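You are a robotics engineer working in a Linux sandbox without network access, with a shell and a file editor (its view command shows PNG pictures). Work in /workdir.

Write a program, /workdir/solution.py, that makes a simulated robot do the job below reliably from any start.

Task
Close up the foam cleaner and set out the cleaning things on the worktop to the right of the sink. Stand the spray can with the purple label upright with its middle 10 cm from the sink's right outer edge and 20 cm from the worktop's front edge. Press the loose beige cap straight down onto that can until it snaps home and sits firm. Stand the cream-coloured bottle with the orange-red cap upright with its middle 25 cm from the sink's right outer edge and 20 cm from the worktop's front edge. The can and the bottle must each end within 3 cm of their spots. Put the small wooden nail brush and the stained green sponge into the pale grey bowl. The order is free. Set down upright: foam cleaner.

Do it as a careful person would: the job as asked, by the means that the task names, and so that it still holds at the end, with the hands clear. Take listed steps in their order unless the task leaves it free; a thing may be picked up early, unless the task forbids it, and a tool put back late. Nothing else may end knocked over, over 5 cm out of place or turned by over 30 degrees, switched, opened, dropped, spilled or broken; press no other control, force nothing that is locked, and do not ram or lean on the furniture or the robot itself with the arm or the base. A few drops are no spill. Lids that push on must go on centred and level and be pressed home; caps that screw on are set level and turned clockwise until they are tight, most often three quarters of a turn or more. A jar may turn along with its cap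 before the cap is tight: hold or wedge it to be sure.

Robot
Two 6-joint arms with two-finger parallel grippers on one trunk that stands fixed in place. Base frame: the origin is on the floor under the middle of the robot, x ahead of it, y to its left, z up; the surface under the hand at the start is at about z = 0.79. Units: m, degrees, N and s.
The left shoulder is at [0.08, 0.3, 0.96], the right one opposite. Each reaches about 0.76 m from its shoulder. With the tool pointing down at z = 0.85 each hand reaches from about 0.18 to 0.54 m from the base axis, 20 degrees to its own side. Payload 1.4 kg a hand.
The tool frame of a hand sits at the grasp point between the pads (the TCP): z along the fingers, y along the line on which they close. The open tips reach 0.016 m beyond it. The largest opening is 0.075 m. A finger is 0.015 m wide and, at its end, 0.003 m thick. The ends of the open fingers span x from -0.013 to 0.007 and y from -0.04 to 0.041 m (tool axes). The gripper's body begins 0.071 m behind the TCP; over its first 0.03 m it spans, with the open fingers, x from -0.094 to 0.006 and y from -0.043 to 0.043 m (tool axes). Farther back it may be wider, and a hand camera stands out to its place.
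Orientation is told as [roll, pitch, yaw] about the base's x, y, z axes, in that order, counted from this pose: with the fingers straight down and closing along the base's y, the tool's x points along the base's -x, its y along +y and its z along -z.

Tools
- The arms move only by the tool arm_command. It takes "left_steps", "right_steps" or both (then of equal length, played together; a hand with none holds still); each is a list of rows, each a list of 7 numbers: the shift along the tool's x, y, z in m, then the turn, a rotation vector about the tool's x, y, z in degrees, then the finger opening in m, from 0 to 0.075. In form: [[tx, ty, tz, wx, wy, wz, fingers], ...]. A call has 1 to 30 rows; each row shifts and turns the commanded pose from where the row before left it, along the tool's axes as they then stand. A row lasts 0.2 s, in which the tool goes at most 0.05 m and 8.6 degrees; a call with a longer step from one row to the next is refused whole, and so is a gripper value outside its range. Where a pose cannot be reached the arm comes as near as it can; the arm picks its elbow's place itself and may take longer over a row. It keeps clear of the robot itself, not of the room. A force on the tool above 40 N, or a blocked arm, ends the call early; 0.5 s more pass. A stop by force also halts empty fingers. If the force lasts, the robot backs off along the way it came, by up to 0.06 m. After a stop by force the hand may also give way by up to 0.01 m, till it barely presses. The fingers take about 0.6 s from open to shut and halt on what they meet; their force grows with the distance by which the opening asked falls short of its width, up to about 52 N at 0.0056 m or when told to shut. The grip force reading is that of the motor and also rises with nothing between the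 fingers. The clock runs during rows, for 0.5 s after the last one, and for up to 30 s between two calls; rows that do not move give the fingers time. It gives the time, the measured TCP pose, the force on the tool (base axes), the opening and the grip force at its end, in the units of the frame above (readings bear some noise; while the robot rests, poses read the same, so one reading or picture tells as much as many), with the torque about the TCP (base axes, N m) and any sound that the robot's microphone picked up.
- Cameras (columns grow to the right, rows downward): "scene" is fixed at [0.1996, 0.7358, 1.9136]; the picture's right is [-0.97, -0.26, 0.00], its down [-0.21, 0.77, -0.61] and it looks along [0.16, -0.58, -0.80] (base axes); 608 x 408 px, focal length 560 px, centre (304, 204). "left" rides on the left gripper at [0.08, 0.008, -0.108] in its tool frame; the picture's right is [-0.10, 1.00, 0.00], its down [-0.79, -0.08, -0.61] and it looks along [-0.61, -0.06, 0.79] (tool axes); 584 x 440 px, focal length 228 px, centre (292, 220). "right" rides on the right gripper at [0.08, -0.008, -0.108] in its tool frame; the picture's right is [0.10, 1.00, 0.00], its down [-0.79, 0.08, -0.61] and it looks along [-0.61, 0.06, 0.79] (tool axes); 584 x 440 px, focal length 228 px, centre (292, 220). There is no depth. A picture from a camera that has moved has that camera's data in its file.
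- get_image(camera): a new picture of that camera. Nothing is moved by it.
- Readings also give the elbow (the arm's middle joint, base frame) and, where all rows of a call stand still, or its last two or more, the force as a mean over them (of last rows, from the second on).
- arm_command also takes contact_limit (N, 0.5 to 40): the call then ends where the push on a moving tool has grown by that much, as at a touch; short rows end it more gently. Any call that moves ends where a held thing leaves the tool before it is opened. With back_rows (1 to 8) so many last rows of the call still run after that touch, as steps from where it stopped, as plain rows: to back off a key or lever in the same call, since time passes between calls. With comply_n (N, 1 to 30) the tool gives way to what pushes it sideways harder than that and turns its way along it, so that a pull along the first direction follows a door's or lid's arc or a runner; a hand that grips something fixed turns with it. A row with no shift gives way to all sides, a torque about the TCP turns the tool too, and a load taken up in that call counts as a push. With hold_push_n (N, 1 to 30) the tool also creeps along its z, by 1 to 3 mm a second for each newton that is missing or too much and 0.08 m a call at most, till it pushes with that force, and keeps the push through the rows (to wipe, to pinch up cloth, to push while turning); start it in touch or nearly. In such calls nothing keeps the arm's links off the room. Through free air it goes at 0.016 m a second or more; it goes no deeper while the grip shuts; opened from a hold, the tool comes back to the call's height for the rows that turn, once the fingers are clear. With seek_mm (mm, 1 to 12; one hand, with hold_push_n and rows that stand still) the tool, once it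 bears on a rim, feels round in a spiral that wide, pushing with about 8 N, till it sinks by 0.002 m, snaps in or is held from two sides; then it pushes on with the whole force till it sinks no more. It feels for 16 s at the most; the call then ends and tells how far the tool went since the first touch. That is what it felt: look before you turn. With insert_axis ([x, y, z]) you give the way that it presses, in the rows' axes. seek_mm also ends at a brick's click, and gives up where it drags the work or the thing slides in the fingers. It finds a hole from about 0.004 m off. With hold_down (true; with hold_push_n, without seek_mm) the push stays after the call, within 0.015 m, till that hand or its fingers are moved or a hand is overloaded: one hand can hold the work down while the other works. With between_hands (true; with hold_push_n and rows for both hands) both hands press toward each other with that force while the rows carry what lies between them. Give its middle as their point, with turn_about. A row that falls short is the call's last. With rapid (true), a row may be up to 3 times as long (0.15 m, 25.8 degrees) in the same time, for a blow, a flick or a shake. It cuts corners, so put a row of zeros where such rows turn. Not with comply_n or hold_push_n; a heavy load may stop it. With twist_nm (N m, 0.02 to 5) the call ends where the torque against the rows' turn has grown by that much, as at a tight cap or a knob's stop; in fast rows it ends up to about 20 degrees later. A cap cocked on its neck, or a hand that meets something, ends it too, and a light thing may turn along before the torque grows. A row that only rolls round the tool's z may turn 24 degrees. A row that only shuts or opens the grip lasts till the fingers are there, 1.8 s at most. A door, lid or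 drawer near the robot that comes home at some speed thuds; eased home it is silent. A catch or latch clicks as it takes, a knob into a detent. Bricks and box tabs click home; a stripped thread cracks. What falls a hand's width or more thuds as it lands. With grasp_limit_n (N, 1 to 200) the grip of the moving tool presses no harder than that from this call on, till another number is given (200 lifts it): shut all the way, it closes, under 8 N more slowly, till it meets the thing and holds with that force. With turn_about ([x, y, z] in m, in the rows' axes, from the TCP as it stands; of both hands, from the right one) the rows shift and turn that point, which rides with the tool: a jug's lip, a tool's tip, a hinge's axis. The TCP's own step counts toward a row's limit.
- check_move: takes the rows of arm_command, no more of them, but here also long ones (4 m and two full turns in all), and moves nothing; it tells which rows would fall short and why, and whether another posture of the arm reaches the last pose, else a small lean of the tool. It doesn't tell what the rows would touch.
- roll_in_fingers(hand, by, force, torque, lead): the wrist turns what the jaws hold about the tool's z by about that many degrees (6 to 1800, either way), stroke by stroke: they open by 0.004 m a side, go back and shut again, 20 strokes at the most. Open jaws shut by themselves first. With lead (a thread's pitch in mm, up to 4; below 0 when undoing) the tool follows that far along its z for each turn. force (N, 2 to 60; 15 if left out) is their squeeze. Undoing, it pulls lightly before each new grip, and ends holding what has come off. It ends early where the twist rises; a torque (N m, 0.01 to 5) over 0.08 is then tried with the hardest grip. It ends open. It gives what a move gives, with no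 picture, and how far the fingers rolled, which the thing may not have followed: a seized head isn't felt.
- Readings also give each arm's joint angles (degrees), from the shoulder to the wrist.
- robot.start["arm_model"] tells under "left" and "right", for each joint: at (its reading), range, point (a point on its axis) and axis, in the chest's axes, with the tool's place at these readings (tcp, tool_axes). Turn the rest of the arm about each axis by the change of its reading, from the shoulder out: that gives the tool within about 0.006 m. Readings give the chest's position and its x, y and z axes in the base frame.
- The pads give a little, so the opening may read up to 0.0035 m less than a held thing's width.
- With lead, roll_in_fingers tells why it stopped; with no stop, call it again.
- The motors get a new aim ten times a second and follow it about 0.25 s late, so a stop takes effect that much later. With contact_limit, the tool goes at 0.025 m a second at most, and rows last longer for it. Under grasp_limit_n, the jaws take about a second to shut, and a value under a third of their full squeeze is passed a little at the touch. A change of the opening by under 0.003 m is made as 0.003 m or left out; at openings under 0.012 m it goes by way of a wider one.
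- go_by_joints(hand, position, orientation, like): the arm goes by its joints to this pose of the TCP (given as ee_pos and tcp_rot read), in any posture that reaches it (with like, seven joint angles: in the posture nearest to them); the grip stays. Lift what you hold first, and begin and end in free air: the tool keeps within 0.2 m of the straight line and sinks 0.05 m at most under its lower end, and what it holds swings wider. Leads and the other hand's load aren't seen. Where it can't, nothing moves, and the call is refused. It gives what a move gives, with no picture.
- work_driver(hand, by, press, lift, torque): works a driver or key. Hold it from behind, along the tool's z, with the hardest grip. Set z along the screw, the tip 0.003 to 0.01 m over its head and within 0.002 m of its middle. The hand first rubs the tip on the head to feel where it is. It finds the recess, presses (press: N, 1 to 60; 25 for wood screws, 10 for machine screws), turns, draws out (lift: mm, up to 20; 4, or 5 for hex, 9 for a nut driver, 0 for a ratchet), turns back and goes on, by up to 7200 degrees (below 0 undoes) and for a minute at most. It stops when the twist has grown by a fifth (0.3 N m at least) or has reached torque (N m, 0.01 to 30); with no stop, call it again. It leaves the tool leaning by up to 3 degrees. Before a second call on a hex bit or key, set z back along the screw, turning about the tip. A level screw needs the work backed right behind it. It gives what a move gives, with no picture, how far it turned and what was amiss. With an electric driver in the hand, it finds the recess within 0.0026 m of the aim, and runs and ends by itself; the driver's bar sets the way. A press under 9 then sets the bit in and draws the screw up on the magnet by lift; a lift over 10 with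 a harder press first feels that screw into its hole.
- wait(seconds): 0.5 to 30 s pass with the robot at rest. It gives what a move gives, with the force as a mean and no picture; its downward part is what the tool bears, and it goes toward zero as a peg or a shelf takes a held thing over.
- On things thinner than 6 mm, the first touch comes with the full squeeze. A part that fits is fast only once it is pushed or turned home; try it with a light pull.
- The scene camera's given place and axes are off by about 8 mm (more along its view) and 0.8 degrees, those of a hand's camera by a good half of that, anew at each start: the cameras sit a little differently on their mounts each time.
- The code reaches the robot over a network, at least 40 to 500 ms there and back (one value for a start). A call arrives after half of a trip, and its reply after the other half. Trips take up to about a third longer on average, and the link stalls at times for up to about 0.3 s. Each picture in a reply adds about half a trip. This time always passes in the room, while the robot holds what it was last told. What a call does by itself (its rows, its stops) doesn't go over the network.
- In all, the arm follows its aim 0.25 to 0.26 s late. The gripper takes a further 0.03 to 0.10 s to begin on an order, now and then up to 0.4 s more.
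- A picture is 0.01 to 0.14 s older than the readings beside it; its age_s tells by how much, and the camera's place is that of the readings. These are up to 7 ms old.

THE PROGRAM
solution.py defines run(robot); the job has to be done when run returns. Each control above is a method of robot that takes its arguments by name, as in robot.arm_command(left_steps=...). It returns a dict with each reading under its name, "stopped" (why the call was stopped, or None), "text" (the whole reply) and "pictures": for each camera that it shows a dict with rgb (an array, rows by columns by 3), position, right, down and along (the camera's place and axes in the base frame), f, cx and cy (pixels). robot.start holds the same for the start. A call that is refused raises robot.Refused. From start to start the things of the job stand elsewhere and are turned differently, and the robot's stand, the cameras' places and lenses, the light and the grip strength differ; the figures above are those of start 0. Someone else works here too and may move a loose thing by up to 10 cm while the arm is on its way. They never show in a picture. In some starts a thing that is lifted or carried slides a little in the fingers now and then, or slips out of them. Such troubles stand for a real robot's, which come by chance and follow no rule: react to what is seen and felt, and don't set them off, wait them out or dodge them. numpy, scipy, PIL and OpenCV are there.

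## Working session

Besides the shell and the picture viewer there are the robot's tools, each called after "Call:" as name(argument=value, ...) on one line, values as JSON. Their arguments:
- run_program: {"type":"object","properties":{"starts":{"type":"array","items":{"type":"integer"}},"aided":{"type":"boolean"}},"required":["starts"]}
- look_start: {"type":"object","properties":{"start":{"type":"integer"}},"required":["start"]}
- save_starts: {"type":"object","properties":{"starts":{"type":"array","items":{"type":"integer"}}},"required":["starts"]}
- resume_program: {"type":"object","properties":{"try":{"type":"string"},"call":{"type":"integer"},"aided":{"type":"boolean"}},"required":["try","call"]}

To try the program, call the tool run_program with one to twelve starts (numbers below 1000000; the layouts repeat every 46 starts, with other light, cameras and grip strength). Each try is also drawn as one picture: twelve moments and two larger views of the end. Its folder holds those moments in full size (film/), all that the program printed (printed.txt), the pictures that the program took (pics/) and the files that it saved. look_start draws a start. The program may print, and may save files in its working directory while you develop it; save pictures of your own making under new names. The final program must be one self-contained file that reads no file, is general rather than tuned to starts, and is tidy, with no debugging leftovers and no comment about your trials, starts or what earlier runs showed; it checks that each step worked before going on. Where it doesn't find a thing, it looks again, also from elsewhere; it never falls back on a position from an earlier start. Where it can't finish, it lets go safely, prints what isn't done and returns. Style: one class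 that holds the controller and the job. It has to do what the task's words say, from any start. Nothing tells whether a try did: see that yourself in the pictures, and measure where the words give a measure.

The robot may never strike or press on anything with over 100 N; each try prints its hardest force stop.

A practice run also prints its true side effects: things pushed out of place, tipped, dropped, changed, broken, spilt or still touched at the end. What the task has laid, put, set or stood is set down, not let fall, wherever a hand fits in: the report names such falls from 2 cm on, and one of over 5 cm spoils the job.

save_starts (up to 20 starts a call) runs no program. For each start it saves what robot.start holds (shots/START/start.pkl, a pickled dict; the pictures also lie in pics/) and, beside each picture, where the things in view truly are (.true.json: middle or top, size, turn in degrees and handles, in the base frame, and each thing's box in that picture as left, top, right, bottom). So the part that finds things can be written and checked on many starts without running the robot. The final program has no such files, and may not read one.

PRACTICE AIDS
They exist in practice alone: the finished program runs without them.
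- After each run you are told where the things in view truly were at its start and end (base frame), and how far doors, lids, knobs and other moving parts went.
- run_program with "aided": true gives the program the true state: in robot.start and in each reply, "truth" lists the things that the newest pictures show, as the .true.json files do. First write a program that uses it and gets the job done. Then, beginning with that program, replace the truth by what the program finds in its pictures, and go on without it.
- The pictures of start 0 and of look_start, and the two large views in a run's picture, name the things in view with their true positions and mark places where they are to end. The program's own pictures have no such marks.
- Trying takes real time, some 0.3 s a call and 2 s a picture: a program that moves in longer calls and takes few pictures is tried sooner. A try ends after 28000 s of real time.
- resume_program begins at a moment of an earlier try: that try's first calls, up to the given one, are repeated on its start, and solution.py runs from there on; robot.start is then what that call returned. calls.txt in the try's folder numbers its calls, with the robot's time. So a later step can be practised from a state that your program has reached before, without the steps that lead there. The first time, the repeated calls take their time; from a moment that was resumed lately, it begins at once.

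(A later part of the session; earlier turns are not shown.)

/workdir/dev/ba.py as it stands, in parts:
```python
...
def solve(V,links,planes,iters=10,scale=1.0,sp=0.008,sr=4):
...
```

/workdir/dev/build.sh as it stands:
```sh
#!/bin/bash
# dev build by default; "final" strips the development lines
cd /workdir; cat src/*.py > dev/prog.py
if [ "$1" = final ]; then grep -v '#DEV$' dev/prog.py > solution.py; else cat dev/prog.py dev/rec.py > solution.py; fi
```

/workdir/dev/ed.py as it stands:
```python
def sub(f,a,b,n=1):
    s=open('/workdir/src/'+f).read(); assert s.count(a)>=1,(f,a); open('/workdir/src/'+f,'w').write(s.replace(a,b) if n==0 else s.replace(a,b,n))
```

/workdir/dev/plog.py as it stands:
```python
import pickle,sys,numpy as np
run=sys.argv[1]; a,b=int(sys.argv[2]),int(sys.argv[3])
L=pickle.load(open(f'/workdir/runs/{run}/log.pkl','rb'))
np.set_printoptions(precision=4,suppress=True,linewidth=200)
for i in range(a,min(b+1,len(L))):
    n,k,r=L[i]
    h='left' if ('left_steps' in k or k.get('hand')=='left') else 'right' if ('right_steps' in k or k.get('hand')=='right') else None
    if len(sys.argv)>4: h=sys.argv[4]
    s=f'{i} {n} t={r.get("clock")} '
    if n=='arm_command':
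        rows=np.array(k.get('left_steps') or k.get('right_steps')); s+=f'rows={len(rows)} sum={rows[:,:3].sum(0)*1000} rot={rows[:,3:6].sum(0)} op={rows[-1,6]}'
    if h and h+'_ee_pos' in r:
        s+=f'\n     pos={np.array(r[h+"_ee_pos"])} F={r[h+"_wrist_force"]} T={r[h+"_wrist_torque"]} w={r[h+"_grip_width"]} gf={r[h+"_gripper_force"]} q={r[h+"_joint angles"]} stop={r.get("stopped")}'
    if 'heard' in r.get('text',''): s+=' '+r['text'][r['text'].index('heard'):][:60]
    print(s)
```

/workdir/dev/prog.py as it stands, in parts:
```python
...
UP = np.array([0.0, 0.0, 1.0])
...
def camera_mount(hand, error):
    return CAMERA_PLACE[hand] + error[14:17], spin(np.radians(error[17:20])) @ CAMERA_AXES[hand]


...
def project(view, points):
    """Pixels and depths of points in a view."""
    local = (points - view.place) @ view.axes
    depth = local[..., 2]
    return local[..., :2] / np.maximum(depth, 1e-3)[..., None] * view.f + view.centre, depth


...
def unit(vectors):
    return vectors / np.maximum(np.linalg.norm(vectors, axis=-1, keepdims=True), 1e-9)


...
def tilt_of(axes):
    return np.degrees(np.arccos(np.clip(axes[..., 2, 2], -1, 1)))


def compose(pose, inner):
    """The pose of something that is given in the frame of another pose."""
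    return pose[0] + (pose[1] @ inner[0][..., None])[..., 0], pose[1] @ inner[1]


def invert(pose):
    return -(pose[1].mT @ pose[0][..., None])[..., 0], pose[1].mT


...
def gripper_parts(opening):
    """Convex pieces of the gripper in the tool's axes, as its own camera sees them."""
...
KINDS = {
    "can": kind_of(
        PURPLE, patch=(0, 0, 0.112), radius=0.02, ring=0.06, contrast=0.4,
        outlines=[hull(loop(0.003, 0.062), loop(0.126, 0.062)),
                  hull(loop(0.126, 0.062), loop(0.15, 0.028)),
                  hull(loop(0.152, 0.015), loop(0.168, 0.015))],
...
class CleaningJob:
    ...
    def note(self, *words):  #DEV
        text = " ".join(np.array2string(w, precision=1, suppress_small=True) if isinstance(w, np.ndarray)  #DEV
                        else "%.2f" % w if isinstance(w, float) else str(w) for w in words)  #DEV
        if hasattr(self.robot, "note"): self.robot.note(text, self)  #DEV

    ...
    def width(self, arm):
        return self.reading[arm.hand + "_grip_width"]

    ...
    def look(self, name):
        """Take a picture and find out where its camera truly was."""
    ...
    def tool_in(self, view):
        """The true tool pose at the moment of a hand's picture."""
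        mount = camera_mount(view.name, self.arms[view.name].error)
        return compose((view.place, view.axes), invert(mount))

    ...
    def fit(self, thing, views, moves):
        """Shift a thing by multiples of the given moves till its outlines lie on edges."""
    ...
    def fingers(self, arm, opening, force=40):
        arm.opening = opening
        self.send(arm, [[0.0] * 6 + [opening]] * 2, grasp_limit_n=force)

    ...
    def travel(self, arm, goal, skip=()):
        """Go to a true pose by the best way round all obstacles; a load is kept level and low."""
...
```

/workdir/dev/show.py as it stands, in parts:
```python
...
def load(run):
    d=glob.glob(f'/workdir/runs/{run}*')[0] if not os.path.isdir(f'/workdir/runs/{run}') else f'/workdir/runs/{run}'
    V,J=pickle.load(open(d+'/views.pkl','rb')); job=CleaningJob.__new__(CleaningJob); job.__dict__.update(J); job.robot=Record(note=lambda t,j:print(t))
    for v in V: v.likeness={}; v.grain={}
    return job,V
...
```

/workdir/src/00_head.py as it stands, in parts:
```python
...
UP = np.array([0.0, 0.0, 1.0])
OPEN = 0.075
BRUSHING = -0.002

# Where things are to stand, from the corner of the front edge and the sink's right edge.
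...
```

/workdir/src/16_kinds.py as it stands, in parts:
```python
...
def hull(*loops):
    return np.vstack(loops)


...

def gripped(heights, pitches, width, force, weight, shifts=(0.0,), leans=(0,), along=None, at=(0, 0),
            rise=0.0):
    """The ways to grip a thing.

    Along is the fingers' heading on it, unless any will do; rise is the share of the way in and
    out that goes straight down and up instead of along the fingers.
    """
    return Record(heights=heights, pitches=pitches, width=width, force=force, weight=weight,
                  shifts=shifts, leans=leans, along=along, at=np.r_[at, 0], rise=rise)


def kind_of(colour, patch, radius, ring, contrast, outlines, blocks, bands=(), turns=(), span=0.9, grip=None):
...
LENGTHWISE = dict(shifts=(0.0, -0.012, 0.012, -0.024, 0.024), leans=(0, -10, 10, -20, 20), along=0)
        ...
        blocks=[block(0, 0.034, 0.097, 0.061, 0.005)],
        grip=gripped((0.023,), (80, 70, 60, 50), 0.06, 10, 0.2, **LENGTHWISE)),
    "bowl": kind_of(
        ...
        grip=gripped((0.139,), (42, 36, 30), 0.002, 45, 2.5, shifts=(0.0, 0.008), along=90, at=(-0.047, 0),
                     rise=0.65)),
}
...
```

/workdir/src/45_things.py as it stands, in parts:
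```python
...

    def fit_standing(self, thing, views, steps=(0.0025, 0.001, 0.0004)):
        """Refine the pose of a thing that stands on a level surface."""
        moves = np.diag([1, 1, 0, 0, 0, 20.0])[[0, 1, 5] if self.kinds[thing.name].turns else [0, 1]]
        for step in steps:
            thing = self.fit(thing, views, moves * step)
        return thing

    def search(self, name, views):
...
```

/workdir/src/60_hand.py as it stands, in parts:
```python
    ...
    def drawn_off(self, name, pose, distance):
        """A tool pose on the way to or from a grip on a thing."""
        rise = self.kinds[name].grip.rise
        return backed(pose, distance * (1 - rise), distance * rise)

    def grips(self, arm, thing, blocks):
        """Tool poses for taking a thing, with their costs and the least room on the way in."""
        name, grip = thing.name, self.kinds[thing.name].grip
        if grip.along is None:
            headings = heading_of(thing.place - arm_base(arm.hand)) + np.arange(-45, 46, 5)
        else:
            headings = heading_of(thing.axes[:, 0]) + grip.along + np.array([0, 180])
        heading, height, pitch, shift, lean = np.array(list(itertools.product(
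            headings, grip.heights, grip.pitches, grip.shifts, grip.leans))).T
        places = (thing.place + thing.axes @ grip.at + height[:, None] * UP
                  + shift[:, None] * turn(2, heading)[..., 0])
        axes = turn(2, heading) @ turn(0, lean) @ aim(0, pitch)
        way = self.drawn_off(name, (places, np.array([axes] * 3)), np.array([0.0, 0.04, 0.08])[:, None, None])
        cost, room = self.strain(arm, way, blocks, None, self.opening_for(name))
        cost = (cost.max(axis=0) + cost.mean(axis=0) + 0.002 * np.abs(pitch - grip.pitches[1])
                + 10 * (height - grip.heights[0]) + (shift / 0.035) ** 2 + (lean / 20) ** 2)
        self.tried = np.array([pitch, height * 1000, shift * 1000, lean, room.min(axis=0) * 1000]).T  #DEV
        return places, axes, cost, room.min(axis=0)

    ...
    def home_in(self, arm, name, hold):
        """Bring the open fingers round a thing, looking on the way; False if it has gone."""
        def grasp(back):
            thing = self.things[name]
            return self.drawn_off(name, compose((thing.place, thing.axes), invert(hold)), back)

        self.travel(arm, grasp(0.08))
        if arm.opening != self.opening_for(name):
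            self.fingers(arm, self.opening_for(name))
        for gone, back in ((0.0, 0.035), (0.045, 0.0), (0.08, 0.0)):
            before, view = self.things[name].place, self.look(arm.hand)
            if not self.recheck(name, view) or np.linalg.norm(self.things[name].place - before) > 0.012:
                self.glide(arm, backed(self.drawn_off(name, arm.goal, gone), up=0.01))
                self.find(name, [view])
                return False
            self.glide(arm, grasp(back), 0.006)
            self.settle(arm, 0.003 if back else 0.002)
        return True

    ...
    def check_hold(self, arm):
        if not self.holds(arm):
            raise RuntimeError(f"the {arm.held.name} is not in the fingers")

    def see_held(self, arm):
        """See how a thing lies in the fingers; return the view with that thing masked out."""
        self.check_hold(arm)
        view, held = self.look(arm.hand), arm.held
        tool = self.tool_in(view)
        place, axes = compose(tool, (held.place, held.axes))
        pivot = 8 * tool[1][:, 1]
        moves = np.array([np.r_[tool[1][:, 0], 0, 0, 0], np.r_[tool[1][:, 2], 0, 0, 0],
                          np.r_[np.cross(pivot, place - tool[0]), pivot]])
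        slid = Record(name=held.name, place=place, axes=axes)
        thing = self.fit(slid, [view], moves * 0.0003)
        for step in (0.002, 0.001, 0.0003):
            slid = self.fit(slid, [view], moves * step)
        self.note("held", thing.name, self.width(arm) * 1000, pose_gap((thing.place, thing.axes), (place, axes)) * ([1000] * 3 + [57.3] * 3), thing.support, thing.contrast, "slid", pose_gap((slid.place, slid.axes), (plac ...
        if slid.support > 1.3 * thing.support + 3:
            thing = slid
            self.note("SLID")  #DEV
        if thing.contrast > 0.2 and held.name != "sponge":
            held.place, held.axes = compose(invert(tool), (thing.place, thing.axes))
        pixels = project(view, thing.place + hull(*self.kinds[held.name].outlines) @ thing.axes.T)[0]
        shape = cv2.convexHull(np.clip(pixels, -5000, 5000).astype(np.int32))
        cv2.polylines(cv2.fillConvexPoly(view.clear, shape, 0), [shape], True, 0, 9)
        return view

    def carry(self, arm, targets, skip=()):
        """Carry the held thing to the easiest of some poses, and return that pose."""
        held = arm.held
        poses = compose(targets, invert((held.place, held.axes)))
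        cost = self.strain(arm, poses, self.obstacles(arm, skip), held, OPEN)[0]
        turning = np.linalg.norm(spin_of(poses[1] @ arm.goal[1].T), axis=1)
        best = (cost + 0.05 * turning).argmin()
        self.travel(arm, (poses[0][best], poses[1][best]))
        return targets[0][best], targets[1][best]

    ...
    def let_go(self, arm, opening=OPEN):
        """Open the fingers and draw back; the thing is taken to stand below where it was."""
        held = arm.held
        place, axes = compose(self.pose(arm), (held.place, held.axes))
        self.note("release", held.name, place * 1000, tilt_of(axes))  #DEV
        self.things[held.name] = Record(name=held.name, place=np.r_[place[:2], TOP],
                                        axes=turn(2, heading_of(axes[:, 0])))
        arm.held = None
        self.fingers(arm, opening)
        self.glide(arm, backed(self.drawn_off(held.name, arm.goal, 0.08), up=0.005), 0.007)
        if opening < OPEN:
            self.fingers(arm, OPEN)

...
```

View /tmp/m.png

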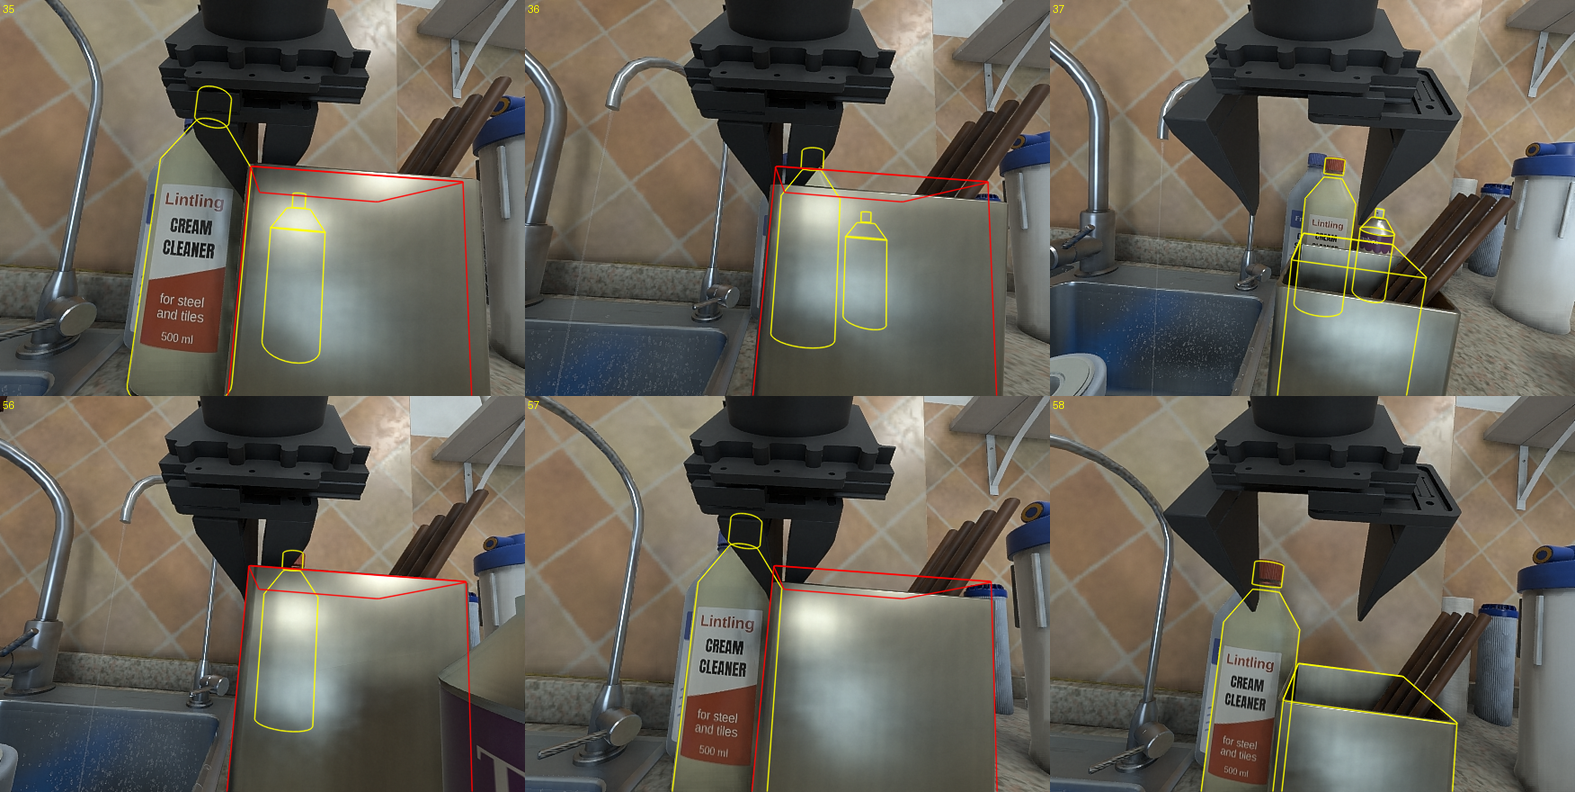

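```bash
cd /workdir/dev; python3 show.py 015_start53 3 0.9 29 30 31 36 37 38; sed -n '/^9[4-9]|2[89]/,/^109|/p' ../runs/015_start53/notes.txt | cut -c1-190; python3 plog.py 015_start53 93 108 | cut -c1-200
```

```text
94|28   lifted [-1.7  0.4 -5.4] [0.2, -0.5, -5.5]
95|29 held can 61.50 [-0.6 -0.3  0.3  0.1 -0.1  0. ] 91.06 0.44 slid [-0.8 -0.5  0.3  0.   0.   0. ] 90.32
95|29 travel right [472.6  10.4 893.8] room [42.1 42.1 45.7]
97|30 held can 61.50 [ 1.9  1.5 -1.7  0.3 -0.3  0. ] 31.53 0.15 slid [ 3.3  2.6 -5.3  3.  -3.7  0.1] 42.72
98|30   settle [12.1  1.6 34.8  3.3 -5.8 -1. ]
99|30   settle [12.9  2.7 34.1  3.6 -6.1 -0.7]
100|30   settle [13.9  3.8 33.5  4.1 -6.8 -0.8]
101|30   settle [12.7  6.1 33.5  4.5 -6.9 -0.7]
102|30   settle [12.3  6.5 33.5  4.6 -6.8 -0.5]
104|30   lower 5.00 38.01 [-0.7, -2.2, 7.4]
106|30 release can [481.   26.7 830. ] 2.86
109|30   locate 140 [-0.6  0.4 -0.5  0.  -0.   0.1]
93 arm_command t=156.7 rows=2 sum=[0. 0. 0.] rot=[0. 0. 0.] op=0.0
     pos=[ 0.5691 -0.0235  0.8667] F=[-1.4, -0.9, 1.9] T=[0.07, 0.02, 0.06] w=0.0615 gf=44.7 q=[28.8, 39.7, 0.0, 110.1, -42.0, 90.6, -1.6] stop=None
94 arm_command t=158.9 rows=8 sum=[-63.203   -1.711   -1.5557] rot=[ 0.2032 -7.6176  0.0612] op=0.0
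     pos=[ 0.5683 -0.0238  0.8781] F=[0.2, -0.5, -5.5] T=[0.0, -0.01, 0.01] w=0.0615 gf=45.6 q=[28.8, 37.8, 0.0, 110.1, -40.1, 90.6, -1.5] stop=None
95 get_image t=None 
96 arm_command t=162.3 rows=12 sum=[ 16.7927  83.172  -62.8164] rot=[-11.6531  -0.0218  -2.6333] op=0.0
     pos=[0.486  0.0098 0.9074] F=[4.3, 1.9, 0.3] T=[-0.06, 0.09, 0.01] w=0.0615 gf=45.6 q=[35.3, 27.1, 0.0, 127.0, -51.9, 86.9, -3.0] stop=None
97 get_image t=None 
98 arm_command t=163.7 rows=3 sum=[19.7331  0.763   3.269 ] rot=[-0.0483  1.008   0.0694] op=0.0
     pos=[0.4861 0.0105 0.9062] F=[0.1, -1.1, 3.6] T=[-0.11, 0.15, -0.01] w=0.0615 gf=45.7 q=[35.3, 28.0, 0.0, 127.6, -54.9, 86.8, -3.1] stop=None
99 arm_command t=164.7 rows=2 sum=[23.1467  6.1285 -1.7524] rot=[-1.1393  3.8008  0.5915] op=0.0
     pos=[0.487  0.0117 0.9055] F=[-1.1, -3.9, 5.7] T=[-0.07, 0.18, 0.08] w=0.0615 gf=45.7 q=[35.3, 28.6, 0.0, 127.6, -55.8, 86.6, -3.2] stop=None
100 arm_command t=165.7 rows=2 sum=[10.4796  4.912  -0.0682] rot=[-0.7505  1.2259  0.4619] op=0.0
     pos=[0.4881 0.0129 0.9049] F=[0.9, -2.5, 5.9] T=[-0.11, 0.01, 0.06] w=0.0615 gf=45.5 q=[35.4, 29.3, 0.0, 127.6, -57.3, 86.7, -3.1] stop=None
101 arm_command t=166.7 rows=2 sum=[ 2.0589  4.324  -0.8519] rot=[-0.7739  0.2673  0.34  ] op=0.0
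     pos=[0.487  0.0152 0.9049] F=[1.5, -2.6, 5.5] T=[-0.11, 0.0, -0.03] w=0.0615 gf=45.0 q=[35.7, 29.6, 0.0, 127.6, -58.0, 86.8, -2.9] stop=None
102 arm_command t=167.7 rows=2 sum=[ 1.7549  2.2329 -0.8273] rot=[-0.6746  0.2188  0.2293] op=0.0
     pos=[0.4866 0.0156 0.9049] F=[1.1, -2.1, 5.1] T=[-0.17, 0.0, -0.06] w=0.0615 gf=45.0 q=[35.7, 29.6, 0.0, 127.6, -57.9, 86.7, -2.8] stop=None
103 arm_command t=168.7 rows=2 sum=[ 1.8084  1.4521 -0.8245] rot=[-0.3907  0.2313  0.1221] op=0.0
     pos=[0.4855 0.0165 0.905 ] F=[1.5, -2.0, 5.6] T=[-0.12, -0.05, -0.1] w=0.0615 gf=45.5 q=[35.7, 29.6, 0.0, 127.7, -58.1, 86.2, -3.0] stop=None
104 arm_command t=169.7 rows=2 sum=[ 4.3186 -0.2572  1.3468] rot=[ 0.0456 -0.067  -0.0245] op=0.0
     pos=[0.4855 0.0176 0.9044] F=[-0.7, -2.2, 7.4] T=[-0.25, 0.02, -0.1] w=0.0615 gf=45.7 q=[35.7, 30.2, 0.0, 127.9, -59.5, 85.9, -3.0] stop=None
105 arm_command t=171.5 rows=6 sum=[-48.8831  -1.8191  -8.244 ] rot=[ 0.3204 -1.5429 -0.287 ] op=0.0
     pos=[0.4728 0.0165 0.9063] F=[0.9, -0.7, 0.1] T=[0.01, -0.21, -0.03] w=0.0615 gf=45.3 q=[36.1, 25.2, 0.0, 127.2, -47.8, 85.0, -2.5] stop=None
106 arm_command t=173.0 rows=5 sum=[39.7525  1.4257 -5.0374] rot=[-0.1205  6.8684  0.7912] op=0.0
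     pos=[0.4727 0.0162 0.9053] F=[2.7, -0.3, 2.3] T=[0.02, -0.12, 0.04] w=0.0615 gf=44.8 q=[36.1, 25.2, 0.0, 127.0, -47.0, 85.0, -2.4] stop=None
107 arm_command t=174.2 rows=2 sum=[0. 0. 0.] rot=[0. 0. 0.] op=0.075
     pos=[0.465  0.0112 0.8878] F=[1.9, -0.4, 1.9] T=[0.03, -0.12, 0.01] w=0.075 gf=0.1 q=[36.1, 25.3, 0.0, 127.3, -43.1, 84.9, -2.2] stop=None
108 arm_command t=177.4 rows=13 sum=[  0.3814  -3.334  -83.2762] rot=[ 0.8551 -0.5934  0.0163] op=0.075
     pos=[ 0.3981 -0.0418  0.8977] F=[4.2, 2.2, -2.9] T=[0.03, -0.11, -0.04] w=0.075 gf=0.0 q=[34.9, 8.0, 0.0, 145.2, -40.8, 83.2, -2.3] stop=None
```

View /tmp/m.png

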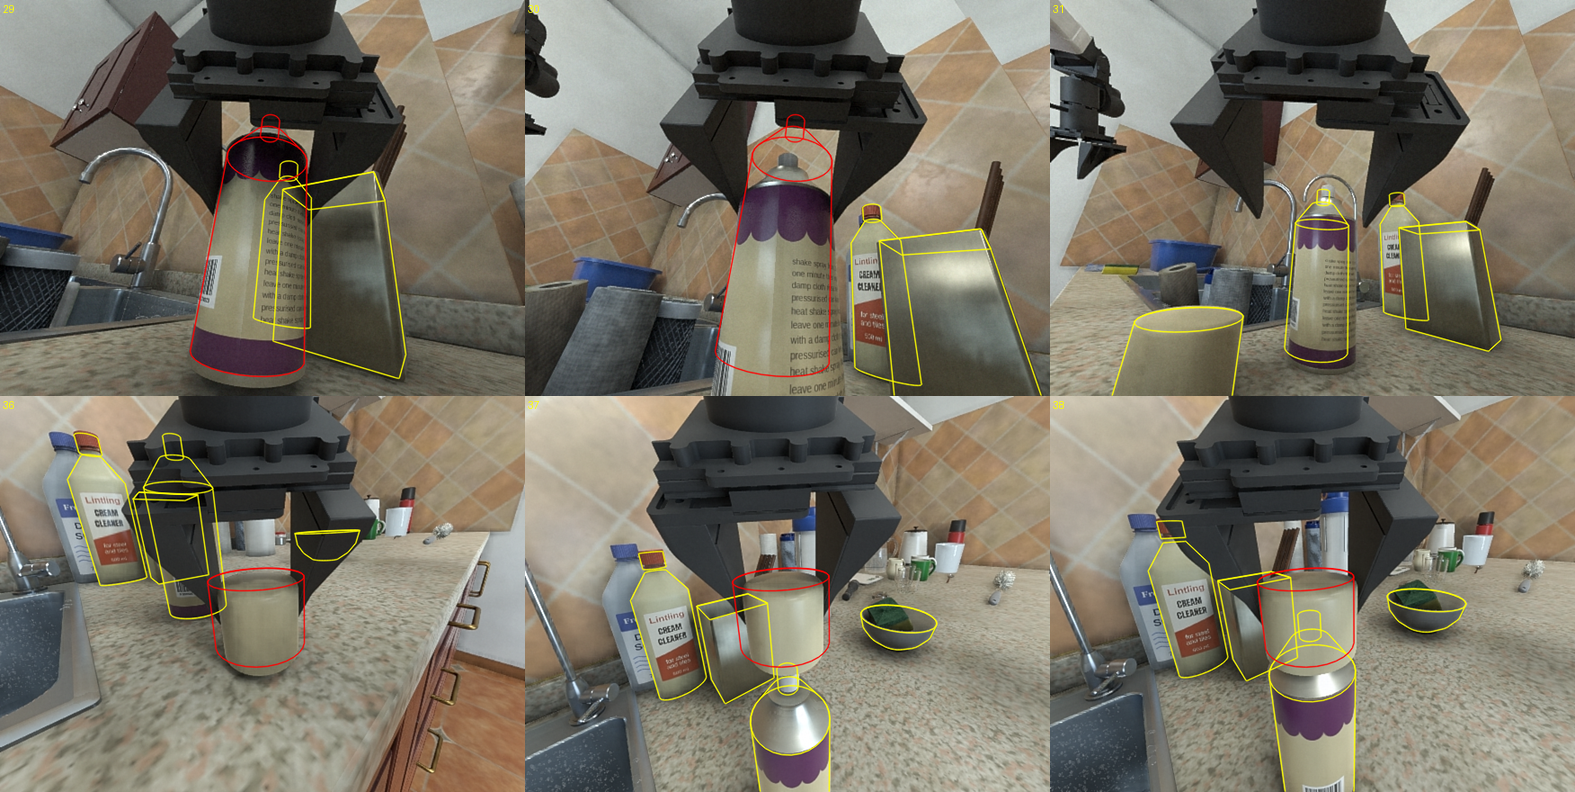

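```bash
cd /workdir/dev; cat > t_held2.py <<'E'
from show import *
import re
names=sys.argv[1].split(',')
for run in sys.argv[2:]:
    job,V=load(run); job.robot=Record(); job.kinds=dict(KINDS)
    for l in open(f'/workdir/runs/{run}/notes.txt'):
        m=re.match(r'\d+\|(\d+) held (\w+) (\S+)',l)
        if not m or m[2] not in names: continue
        k,n,w=int(m[1]),m[2],float(m[3])/1000; v=V[k]
        arm=v.arms[v.name]; held=arm.held
        # the recorded mask had the thing cut out afterwards: rebuild from the arm's own body only
        tool=compose((v.place,v.axes),invert(camera_mount(v.name,arm.error)))
        place,axes=compose(tool,(held.place,held.axes))
        out=[]
        s=min(1,(w+0.003)/KINDS[n].grip.width)
        for sy,sx in ((1,1),(s,1),(s,1+(1-s)/2),(s,2-s)):
            y=tool[1][:,1]; x=np.cross(y,UP); S=np.eye(3)+(sy-1)*np.outer(y,y)+(sx-1)*np.outer(x,x)
            pivot=8*y
            moves=np.array([np.r_[tool[1][:,0],0,0,0],np.r_[tool[1][:,2],0,0,0],np.r_[np.cross(pivot,place-tool[0]),pivot]])
            t=Record(name=n,place=place,axes=S@axes)
            a=job.fit(t,[v],moves*.0003)
            for st in (.002,.001,.0003): t=job.fit(t,[v],moves*st)
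            out.append('%4.0f/%3.0f %s'%(a.support,t.support,((t.place-place)*1000).round(0)))
        print(run[-2:],k,n,w,' | '.join(out))
E
grep -n "clear" rec.py | head -3; python3 t_held2.py cap,sponge 015_start53 015_start56 015_start57 015_start61 015_start55
```

```text
16:        s.views.append(Record(name=v.name,rgb=v.rgb,f=v.f,centre=v.centre,place=v.place,axes=v.axes,clear=v.clear,call=len(s.log)-1,q=getattr(v,'q',None),
53 22 sponge 0.047    7/  9 [-6. -1.  4.] |    4/ 11 [-11.  -1.  18.] |    3/ 11 [-10.  -1.  14.] |    3/ 11 [-5. -1. 16.]
53 23 sponge 0.047    2/  9 [-2.  2. 14.] |   -0/  5 [ 1. -1. 22.] |   -0/  8 [-11.  12.  -9.] |   -0/ 14 [-11.  13.   0.]
53 36 cap 0.049    0/ 15 [ 3. -2. 12.] |    0/ 15 [ 3. -2. 12.] |   -0/ 14 [ 4. -3. 12.] |    0/ 15 [ 5. -4. 12.]
53 37 cap 0.049    3/ 18 [ 3. -2. 24.] |    3/  7 [ 6. -4. 13.] |    4/ 18 [ 6. -4. 24.] |    4/ 18 [ 6. -5. 24.]
53 38 cap 0.0597    2/ 17 [ -4.   3. -18.] |    2/ 17 [ -4.   3. -18.] |    2/ 17 [ -4.   3. -18.] |    2/ 17 [ -4.   3. -18.]
56 22 sponge 0.0429    0/  9 [-13.  -2.  16.] |    0/  5 [ 2.  0. 17.] |    4/  6 [-12.  -2.  14.] |    2/  8 [-6. -1. 16.]
56 23 sponge 0.0429    0/  7 [-5.  8. 17.] |    0/  5 [-1.  1. 22.] |   -0/  9 [-8. 13.  4.] |    1/ 10 [-10.  17.   9.]
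56 36 cap 0.0509    0/ 20 [-3. -1. 19.] |    0/ 21 [-2. -1. 18.] |    0/ 21 [-3. -1. 19.] |    2/ 20 [ 2.  1. 18.]
56 37 cap 0.0509    0/ 14 [-19. -12.   5.] |    0/  9 [-19. -12.  -6.] |    0/ 13 [-25. -15.  11.] |    3/ 13 [-21. -13.  14.]
56 38 cap 0.0597    0/ 22 [ -6.  -4. -13.] |    0/ 22 [ -6.  -4. -13.] |    0/ 22 [ -6.  -4. -13.] |    0/ 22 [ -6.  -4. -13.]
57 28 sponge 0.0418    0/  5 [-11.  -2.  14.] |    0/  5 [-6. -1.  7.] |    4/  5 [-7. -1. 11.] |    2/  5 [5. 1. 2.]
57 29 sponge 0.0418    0/  6 [ 6. -7. 24.] |    0/  7 [ 5. -5. 25.] |   -0/  8 [-15.  18.  13.] |   -1/  7 [-8.  9. 14.]
57 42 cap 0.0526    0/ 17 [ 9.  4. 27.] |    0/ 17 [10.  4. 27.] |    1/ 17 [ 9.  4. 27.] |    2/ 15 [-2. -1. 22.]
57 43 cap 0.0526    0/  9 [-25. -10.  10.] |    0/  4 [ -0.   0. -11.] |    0/  5 [-16.  -6.  -7.] |    0/  7 [-16.  -6.   8.]
57 44 cap 0.0605    0/ 16 [ -3.  -1. -22.] |    0/ 16 [ -3.  -1. -22.] |    0/ 16 [ -3.  -1. -22.] |    0/ 16 [ -3.  -1. -22.]
61 22 sponge 0.0429    0/ 11 [-15.  -2.  10.] |    0/  9 [-14.  -2.  10.] |    6/  9 [-7. -1.  8.] |    6/  9 [13.  2. -2.]
61 23 sponge 0.0429    0/  7 [-13.  11.  14.] |    0/  4 [-11.   9.  10.] |    2/  5 [-4.  4.  8.] |    2/ 14 [-16.  13.   4.]
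61 36 cap 0.0499    0/ 18 [11.  4. 19.] |    0/ 17 [-3. -1. 18.] |    1/ 18 [ 9.  4. 19.] |    2/ 19 [ 7.  3. 19.]
61 37 cap 0.0499    0/ 14 [-20. -10.  12.] |    0/  5 [  1.   1. -13.] |    0/  6 [-3. -2. -7.] |    1/ 11 [-15.  -7.  12.]
61 38 cap 0.0595    0/ 17 [ -5.  -2. -13.] |    0/ 17 [ -5.  -2. -13.] |    0/ 17 [ -5.  -2. -13.] |    0/ 17 [ -5.  -2. -13.]
55 24 sponge 0.0421    4/ 12 [-10.  -1.  -6.] |    3/ 10 [-19.  -3.   5.] |    4/ 17 [-15.  -2.  11.] |    9/ 19 [-11.  -2.   8.]
55 25 sponge 0.0421    2/ 10 [-9. -3.  2.] |    0/  3 [-6. -2. 11.] |    1/ 11 [-17.  -6.  13.] |    1/ 12 [-11.  -4.  12.]
55 63 cap 0.0498    0/ 21 [ 9.  3. 20.] |    0/ 17 [-2. -1. 20.] |    0/ 19 [10.  3. 20.] |    3/ 19 [ 9.  3. 20.]
55 64 cap 0.0498    0/  9 [ 6.  2. 25.] |    0/ 23 [13.  3. 29.] |    0/ 22 [14.  4. 29.] |    0/ 22 [14.  4. 29.]
55 65 cap 0.0587    0/ 17 [ -7.  -2. -14.] |    0/ 17 [ -7.  -2. -14.] |    0/ 17 [ -7.  -2. -14.] |    0/ 17 [ -7.  -2. -14.]
```

```bash
cd /workdir; grep -n "clear" src/30_calib.py; sed -n '/def make_view/,/def tool_in/p' src/30_calib.py | head -70; sed -i 's/clear=v.clear,call/clear=v.clear.copy(),call/' dev/rec.py
```

```text
25:        view.clear = self.robot_mask(view)
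30:        clear = np.ones(view.rgb.shape[:2], np.uint8)
36:                    cv2.fillConvexPoly(clear, shape, 0)
42:                        cv2.circle(clear, pixel.astype(int).tolist(), int(size), 0, -1)
43:        return cv2.erode(clear, np.ones((5, 5), np.uint8))
60:        valid = rectify(view, view.clear * sharp, plane, cv2.INTER_NEAREST)
    def make_view(self, name, picture):
        """Wrap a picture with the best guess of its camera's true pose."""
        view = Record(name=name, rgb=np.ascontiguousarray(picture["rgb"]), f=picture["f"],
                      centre=np.array([picture["cx"], picture["cy"]]) - 0.5, grain={}, likeness={})
        if name == "scene":
            u, _, vt = np.linalg.svd(np.column_stack([picture[k] for k in ("right", "down", "along")]))
            view.given = np.array(picture["position"], float), u @ vt
            view.place, view.axes = self.scene_pose or view.given
        else:
            arm = self.arms[name]
            view.q = self.joints(arm)
            view.place, view.axes = true_camera(name, view.q, arm.error, arm.load)
        view.clear = self.robot_mask(view)
        return view

    def robot_mask(self, view):
        """1 where no part of the robot hides the view."""
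        clear = np.ones(view.rgb.shape[:2], np.uint8)
        for arm in self.arms.values():
            if arm.hand == view.name:
                place, axes = self.tool_in(view)
                for part in gripper_parts(self.width(arm)):
                    shape = cv2.convexHull(project(view, place + part @ axes.T)[0].astype(np.int32))
                    cv2.fillConvexPoly(clear, shape, 0)
            else:
                centres, radii = self.body(arm, self.joints(arm), OPEN)
                for pixel, depth, radius in zip(*project(view, centres), radii):
                    if depth > 0.04:
                        size = (radius + 0.008) * view.f / depth
                        cv2.circle(clear, pixel.astype(int).tolist(), int(size), 0, -1)
        return cv2.erode(clear, np.ones((5, 5), np.uint8))

    def tool_in(self, view):
```

```bash
cd /workdir/dev; python3 - <<'E'
s=open('t_held2.py').read()
s=s.replace("        place,axes=compose(tool,(held","""        cl=np.ones(v.rgb.shape[:2],np.uint8)
        for part in gripper_parts(w): cv2.fillConvexPoly(cl,cv2.convexHull(project(v,tool[0]+part@tool[1].T)[0].astype(np.int32)),0)
        v.clear=cv2.erode(cl,np.ones((5,5),np.uint8))
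        place,axes=compose(tool,(held""")
open('t_held2.py','w').write(s)
E
python3 t_held2.py cap,sponge 015_start53 015_start56 015_start57 015_start61 015_start55
```

```text
53 22 sponge 0.047   16/ 28 [7. 1. 3.] |   13/ 34 [-13.  -2.  19.] |   10/ 34 [-9. -1. 18.] |   11/ 35 [-5. -1. 16.]
53 23 sponge 0.047   16/ 29 [ 4. -4.  4.] |   10/ 35 [-7.  8. 17.] |    8/ 35 [-5.  6. 16.] |   10/ 36 [-3.  4. 15.]
53 36 cap 0.049   14/ 22 [-16.  12.   5.] |   18/ 26 [-3.  2. -3.] |   25/ 28 [-1.  1. -3.] |   25/ 28 [ 0. -0. -4.]
53 37 cap 0.049   20/ 23 [-3.  2. -2.] |   28/ 35 [-2.  2. -2.] |   35/ 37 [-2.  1. -3.] |   37/ 39 [ 0. -0. -3.]
53 38 cap 0.0597   27/ 43 [-4.  3. -2.] |   27/ 43 [-4.  3. -2.] |   27/ 43 [-4.  3. -2.] |   27/ 43 [-4.  3. -2.]
56 22 sponge 0.0429   36/ 36 [-1. -0.  2.] |   21/ 29 [-14.  -2.  13.] |   15/ 29 [-9. -1. 11.] |   15/ 25 [2. 0. 5.]
56 23 sponge 0.0429   35/ 36 [-1.  1.  2.] |   20/ 28 [-7. 12. 13.] |   11/ 29 [-5.  8. 12.] |   13/ 20 [-8. 14.  8.]
56 36 cap 0.0509   26/ 26 [-2. -1.  1.] |   30/ 30 [-2. -1.  1.] |   31/ 31 [0. 0. 0.] |   31/ 32 [ 2.  1. -0.]
56 37 cap 0.0509   30/ 30 [-0. -0.  0.] |   37/ 37 [0. 0. 0.] |   38/ 37 [ 2.  1. -1.] |   37/ 38 [ 3.  2. -1.]
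56 38 cap 0.0597   36/ 37 [-0. -0.  0.] |   36/ 37 [-0. -0.  0.] |   36/ 37 [-0. -0.  0.] |   36/ 37 [-0. -0.  0.]
57 28 sponge 0.0418   31/ 31 [ 1.  0. -0.] |   16/ 25 [-16.  -3.  15.] |   12/ 22 [-5. -1.  8.] |    9/ 22 [1. 0. 5.]
57 29 sponge 0.0418   31/ 31 [-0.  1.  1.] |   15/ 24 [-11.  12.  16.] |    7/ 16 [ 10. -11. -11.] |    5/ 16 [-14.  17.  12.]
57 42 cap 0.0526   25/ 25 [-2. -1.  0.] |   30/ 30 [ 2.  1. -2.] |   31/ 32 [ 1.  0. -1.] |   31/ 32 [ 2.  1. -2.]
57 43 cap 0.0526   27/ 27 [ 9.  4. -5.] |   35/ 35 [-0. -0.  0.] |   36/ 37 [ 1.  0. -0.] |   36/ 37 [ 2.  1. -1.]
57 44 cap 0.0605   38/ 40 [-3. -1.  2.] |   38/ 40 [-3. -1.  2.] |   38/ 40 [-3. -1.  2.] |   38/ 40 [-3. -1.  2.]
61 22 sponge 0.0429   36/ 36 [-0. -0.  2.] |   23/ 24 [ 6.  1. -2.] |   21/ 32 [-13.  -2.  11.] |   17/ 33 [-8. -1. 10.]
61 23 sponge 0.0429   37/ 37 [-0.  0.  2.] |   24/ 33 [-14.  11.  12.] |   21/ 33 [-10.   9.  12.] |   14/ 33 [-6.  5. 10.]
61 36 cap 0.0499   23/ 24 [-5. -2.  1.] |   28/ 31 [-5. -2.  2.] |   31/ 32 [-3. -1.  1.] |   32/ 34 [-1. -1.  0.]
61 37 cap 0.0499   28/ 29 [-2. -1.  1.] |   35/ 36 [-2. -1.  1.] |   36/ 36 [-1. -1.  1.] |   37/ 37 [ 2.  1. -1.]
61 38 cap 0.0595   38/ 38 [-3. -2.  2.] |   38/ 38 [-3. -2.  2.] |   38/ 38 [-3. -2.  2.] |   38/ 38 [-3. -2.  2.]
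55 24 sponge 0.0421   25/ 31 [-0. -0. -1.] |   13/ 31 [-22.  -3.  13.] |   18/ 31 [-17.  -2.  11.] |   13/ 31 [-12.  -2.  10.]
55 25 sponge 0.0421   24/ 30 [ 0.  0. -1.] |   11/ 33 [-21.  -8.  13.] |   17/ 33 [-17.  -6.  12.] |    5/ 34 [-12.  -4.  10.]
55 63 cap 0.0498   21/ 23 [-4. -1.  1.] |   30/ 32 [-3. -1.  1.] |   30/ 33 [-1. -0.  0.] |   29/ 33 [-0. -0. -0.]
55 64 cap 0.0498   27/ 28 [-2. -1.  0.] |   38/ 39 [-4. -1.  1.] |   38/ 40 [-2. -1.  0.] |   36/ 41 [-0. -0. -0.]
55 65 cap 0.0587   44/ 45 [-4. -1.  2.] |   44/ 45 [-4. -1.  2.] |   44/ 45 [-4. -1.  2.] |   44/ 45 [-4. -1.  2.]
```

```bash
cd /workdir/dev; python3 - <<'E'
from ed import sub
sub('16_kinds.py','''def gripped(heights, pitches, width, force, weight, shifts=(0.0,), leans=(0,), along=None, at=(0, 0),
            rise=0.0):
    """The ways to grip a thing.

    Along is the fingers' heading on it, unless any will do; rise is the share of the way in and
    out that goes straight down and up instead of along the fingers.
    """
    return Record(heights=heights, pitches=pitches, width=width, force=force, weight=weight,
                  shifts=shifts, leans=leans, along=along, at=np.r_[at, 0], rise=rise)
''','''def gripped(heights, pitches, width, force, weight, shifts=(0.0,), leans=(0,), along=None, at=(0, 0),
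            rise=0.0, looks=(APPROACH, 0.035, 0.0), tracked=True):
    """The ways to grip a thing.

    Along is the fingers' heading on it, unless any will do. Rise is the share of the way in and
    out that goes straight down and up instead of along the fingers, and looks are the distances
    on that way from which the thing shows well. A tracked thing also shows well in the fingers.
    """
    return Record(heights=heights, pitches=pitches, width=width, force=force, weight=weight, shifts=shifts,
                  leans=leans, along=along, at=np.r_[at, 0], rise=rise, looks=looks, tracked=tracked)
''')
sub('16_kinds.py','0.06, 10, 0.2, **LENGTHWISE)','0.06, 10, 0.2, tracked=False, **LENGTHWISE)')
sub('16_kinds.py','''                     rise=0.65)),''','''                     rise=0.65, looks=(APPROACH,), tracked=False)),''')
sub('00_head.py','OPEN = 0.075\n','OPEN = 0.075\nAPPROACH = 0.08\n')
sub('60_hand.py','''        way = self.drawn_off(name, (places, np.array([axes] * 3)), np.array([0.0, 0.04, 0.08])[:, None, None])
''','''        way = self.drawn_off(name, (places, np.array([axes] * 3)), np.linspace(0, APPROACH, 3)[:, None, None])
''')
sub('60_hand.py','''        self.travel(arm, grasp(0.08))''','''        self.travel(arm, grasp(APPROACH))''')
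sub('60_hand.py','''        for gone, back in ((0.0, 0.035), (0.045, 0.0), (0.08, 0.0)):
''','''        for now, back in itertools.pairwise([*self.kinds[name].grip.looks, 0.0]):
''')
sub('60_hand.py','self.drawn_off(name, arm.goal, gone), up=0.01)','self.drawn_off(name, arm.goal, APPROACH - now), up=0.01)')
sub('60_hand.py','self.drawn_off(held.name, arm.goal, 0.08)','self.drawn_off(held.name, arm.goal, APPROACH)')
s=open('/workdir/src/60_hand.py').read()
a=s.index('    def see_held(self, arm):'); b=s.index('    def carry(')
s=s[:a]+'''    def track(self, arm, view):
        """Fit a held thing, which may slide and swing between the pads and go oval in their grip."""
        held, tool = arm.held, self.tool_in(view)
        place, axes = compose(tool, (held.place, held.axes))
        across, closing, along = tool[1].T
        level = unit(np.cross(closing, UP))
        squeeze = max(1 - (self.width(arm) + 0.003) / self.kinds[held.name].grip.width, 0)
        oval = np.eye(3) + squeeze * (np.outer(level, level) - np.outer(closing, closing))
        moves = np.array([np.r_[across, 0, 0, 0], np.r_[along, 0, 0, 0],
                          8 * np.r_[np.cross(closing, place - tool[0]), closing]])

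        def fitted(drop, *steps):
            return self.refine(Record(name=held.name, place=place - drop * UP, axes=oval @ axes), [view], moves, steps)

        thing = fitted(0.0, 0.0003)
        slid = max((fitted(drop, 0.002, 0.001, 0.0003) for drop in (0.0, 0.025)), key=lambda fit: fit.support)
        self.note("held", thing.name, self.width(arm) * 1000, (thing.place - place) * 1000, thing.support, thing.contrast, "slid", (slid.place - place) * 1000, tilt_of(np.linalg.solve(oval, slid.axes)), slid.support, slid.contrast)  #DEV
        if slid.support > 1.3 * thing.support + 3:
            thing = slid
            self.note("SLID")  #DEV
        if thing.contrast > 0.2:
            axes = Rotation.from_matrix(np.linalg.solve(oval, thing.axes)).as_matrix()
            held.place, held.axes = compose(invert(tool), (thing.place, axes))

    def see_held(self, arm):
        """See how a thing lies in the fingers; return the view with that thing masked out."""
        self.check_hold(arm)
        view, held = self.look(arm.hand), arm.held
        if self.kinds[held.name].grip.tracked:
            self.track(arm, view)
        place, axes = compose(self.tool_in(view), (held.place, held.axes))
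        pixels = project(view, place + hull(*self.kinds[held.name].outlines) @ axes.T)[0]
        shape = cv2.convexHull(np.clip(pixels, -5000, 5000).astype(np.int32))
        cv2.polylines(cv2.fillConvexPoly(view.clear, shape, 0), [shape], True, 0, 9)
        return view

'''+s[b:]
open('/workdir/src/60_hand.py','w').write(s)
sub('45_things.py','''    def fit_standing(self, thing, views, steps=(0.0025, 0.001, 0.0004)):
        """Refine the pose of a thing that stands on a level surface."""
        moves = np.diag([1, 1, 0, 0, 0, 20.0])[[0, 1, 5] if self.kinds[thing.name].turns else [0, 1]]
        for step in steps:
            thing = self.fit(thing, views, moves * step)
        return thing
''','''    def refine(self, thing, views, moves, steps):
        for step in steps:
            thing = self.fit(thing, views, moves * step)
        return thing

    def fit_standing(self, thing, views, steps=(0.0025, 0.001, 0.0004)):
        """Refine the pose of a thing that stands on a level surface."""
        moves = np.diag([1, 1, 0, 0, 0, 20.0])[[0, 1, 5] if self.kinds[thing.name].turns else [0, 1]]
        return self.refine(thing, views, moves, steps)
''')
E
bash build.sh
cat > t_held3.py <<'E'
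from show import *
import re
for run in sys.argv[1:]:
    job,V=load(run); job.kinds=dict(KINDS); L=[]
    job.robot=Record(note=lambda t,j:L.append(t))
    for l in open(f'/workdir/runs/{run}/notes.txt'):
        m=re.match(r'\d+\|(\d+) held (\w+) (\S+)',l)
        if not m or not KINDS[m[2]].grip.tracked: continue
        k,n,w=int(m[1]),m[2],float(m[3])/1000; v=V[k]
        arm=job.arms[v.name]=v.arms[v.name]; job.reading={v.name+'_grip_width':w}
        tool=job.tool_in(v); cl=np.ones(v.rgb.shape[:2],np.uint8)
        for part in gripper_parts(w): cv2.fillConvexPoly(cl,cv2.convexHull(project(v,tool[0]+part@tool[1].T)[0].astype(np.int32)),0)
        v.clear=cv2.erode(cl,np.ones((5,5),np.uint8))
        L.clear(); t=time.time(); job.track(arm,v)
        if len(L)>1 or float(L[0].split('slid')[0].split()[-1])<0.22: print(run[-2:],k,*L,'%.1fs'%(time.time()-t))
E
python3 t_held3.py $(cd ../runs; ls -d 012_* 015_*) | cut -c1-150
```

```text
48 46 held bottle 30.40 [-0.7 -0.1 -0.6] 12.29 0.20 slid [ 6.4  1.1 19.5] 4.24 13.40 0.23 0.1s
50 36 held cap 49.50 [ 2.1 -1.  -0.9] 23.79 0.21 slid [ 3.1 -1.4 -2.1] 2.64 27.88 0.26 0.0s
50 46 held bottle 30.40 [ 0.6 -0.5 -1.2] 13.57 0.21 slid [-21.   18.1  -8.3] 4.06 12.74 0.19 0.1s
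51 39 held cap 49.40 [ 1.4 -0.6 -1.3] 16.35 0.15 slid [ 2.  -0.8 -2.9] 3.73 21.63 0.21 0.0s
51 40 held cap 49.40 [ 1.7 -0.7 -1.1] 17.83 0.17 slid [-19.2   8.2 -19.8] 2.43 29.08 0.19 SLID 0.0s
51 48 held bottle 30.20 [-3.2  2.  -2.1] 13.29 0.21 slid [ 0.4 -0.3 -6.8] 2.28 13.72 0.22 0.0s
51 49 held bottle 30.40 [-4.   2.1  0.3] 11.86 0.19 slid [ 3.9 -2.  -8. ] 4.30 13.67 0.20 0.0sTraceback (most recent call last):
  File "/workdir/dev/t_held3.py", line 4, in <module>
    job,V=load(run); job.kinds=dict(KINDS); L=[]
          ~~~~^^^^^
  File "/workdir/dev/show.py", line 5, in load
    V,J=pickle.load(open(d+'/views.pkl','rb')); job=CleaningJob.__new__(CleaningJob); job.__dict__.update(J); job.robot=Record(note=lambda t,j:print(t))
                    ~~~~^^^^^^^^^^^^^^^^^^^^^
FileNotFoundError: [Errno 2] No such file or directory: '/workdir/runs/012_start53/views.pkl'
```

```bash
cd /workdir/dev; python3 t_held3.py $(cd ../runs; ls -d 012_* 015_* | grep -v -E "012_start(48|50|51|53)") | cut -c1-150
```

```text
54 48 held bottle 30.80 [5.9 1.5 2. ] 12.46 0.20 slid [8.7 2.2 3.2] 1.25 13.40 0.22 0.0s
54 49 held bottle 30.60 [6.  0.9 1.2] 12.29 0.20 slid [-50.4  -7.3  13.9] 7.91 13.50 0.23 0.1s
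56 16 held brush 35.30 [-0.7  1.2 -1.9] 8.23 0.11 slid [ -1.5   2.6 -10.8] 0.90 31.41 0.38 SLID 0.0s
58 23 held brush 35.30 [ 1.   1.8 -0.1] 9.63 0.14 slid [  0.5   1.1 -14.5] 0.44 34.43 0.45 SLID 0.0s
58 37 held can 61.00 [-2.5 -2.1 -2. ] 28.00 0.13 slid [ -8.7  -7.5 -19.2] 4.41 45.68 0.23 SLID 0.1s
58 43 held cap 50.40 [ 2.5 -1.9 -0.9] 21.95 0.20 slid [ 2.4 -1.9 -2.1] 4.29 29.54 0.27 0.0s
59 36 held cap 52.70 [ 1.1 -0.6 -1.4] 22.44 0.21 slid [-0.9  0.5 -0.9] 3.51 23.96 0.22 0.0s
60 36 held cap 49.90 [ 2.6 -0.9 -1.1] 19.26 0.18 slid [ 2.9 -1.   0.1] 2.75 25.78 0.25 0.0s
53 30 held can 61.50 [ 1.9  1.5 -1.7] 31.53 0.15 slid [  9.1   7.3 -33.1] 9.98 43.65 0.27 0.1s
53 38 held cap 59.70 [-0.2  0.1 -2.9] 27.24 0.23 slid [-3.8  2.8 -2.1] 0.20 42.73 0.35 SLID 0.0s
```

```bash
cd /workdir/dev; python3 - <<'E'
from ed import sub
sub('60_hand.py','if slid.support > 1.3 * thing.support + 3:','if slid.support > 1.2 * thing.support + 2 and slid.contrast > 1.3 * thing.contrast + 0.02:')
E
bash build.sh; python3 fake.py 3 9 20 | cut -c1-220
cat > sumup.sh <<'E'
#!/bin/bash
# sumup.sh NNN : events of a batch
for d in /workdir/runs/$1_*; do echo "== ${d##*_}: $(grep -E 'TROUBLE|GONE|SLID|stood' $d/notes.txt | sed -E 's/ +/ /g; s/\[ /[/; s/ 0\. ?\]/]/' | cut -c1-60 | tr '\n' ';')"; done
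E
chmod +x sumup.sh
```

```text
3 br r 0.71 [60 26 0 0 6]|sp r 1.03 [60 23 0 0 3]|ho r 0.96 [ 30 139 8 0 5.5]|ca r 1.23 [15 90 -8 0 2.7]|ho r 1.45 [ 30 139 8 0 5.5]|ca r 1.18 [62 29 0 0 3.1]|bo r 0.79 [ 3 228 0 0 5.6] room 6 rows 942 t16
9 br r 0.69 [70 26 0 0 6]|sp r 1.01 [60 23 0 0 3]|ho r 0.82 [ 30 139 8 0 5.5]|ca r 1.22 [15 90 -8 0 2.7]|ho r 1.02 [ 36 139 8 0 10]|ca r 1.18 [62 29 0 0 3.1]|bo r 0.79 [ 3 228 0 0 5.6] room 8 rows 945 t16
20 br r 0.69 [60 26 0 0 6]|sp r 1.01 [60 23 0 0 3]|ca r 1.11 [15 90 -8 0 2.7]|ca l 1.19 [62 29 0 0 3.1]|bo l 0.72 [ 3 228 0 0 5.6] room 10 rows 842 t11
```

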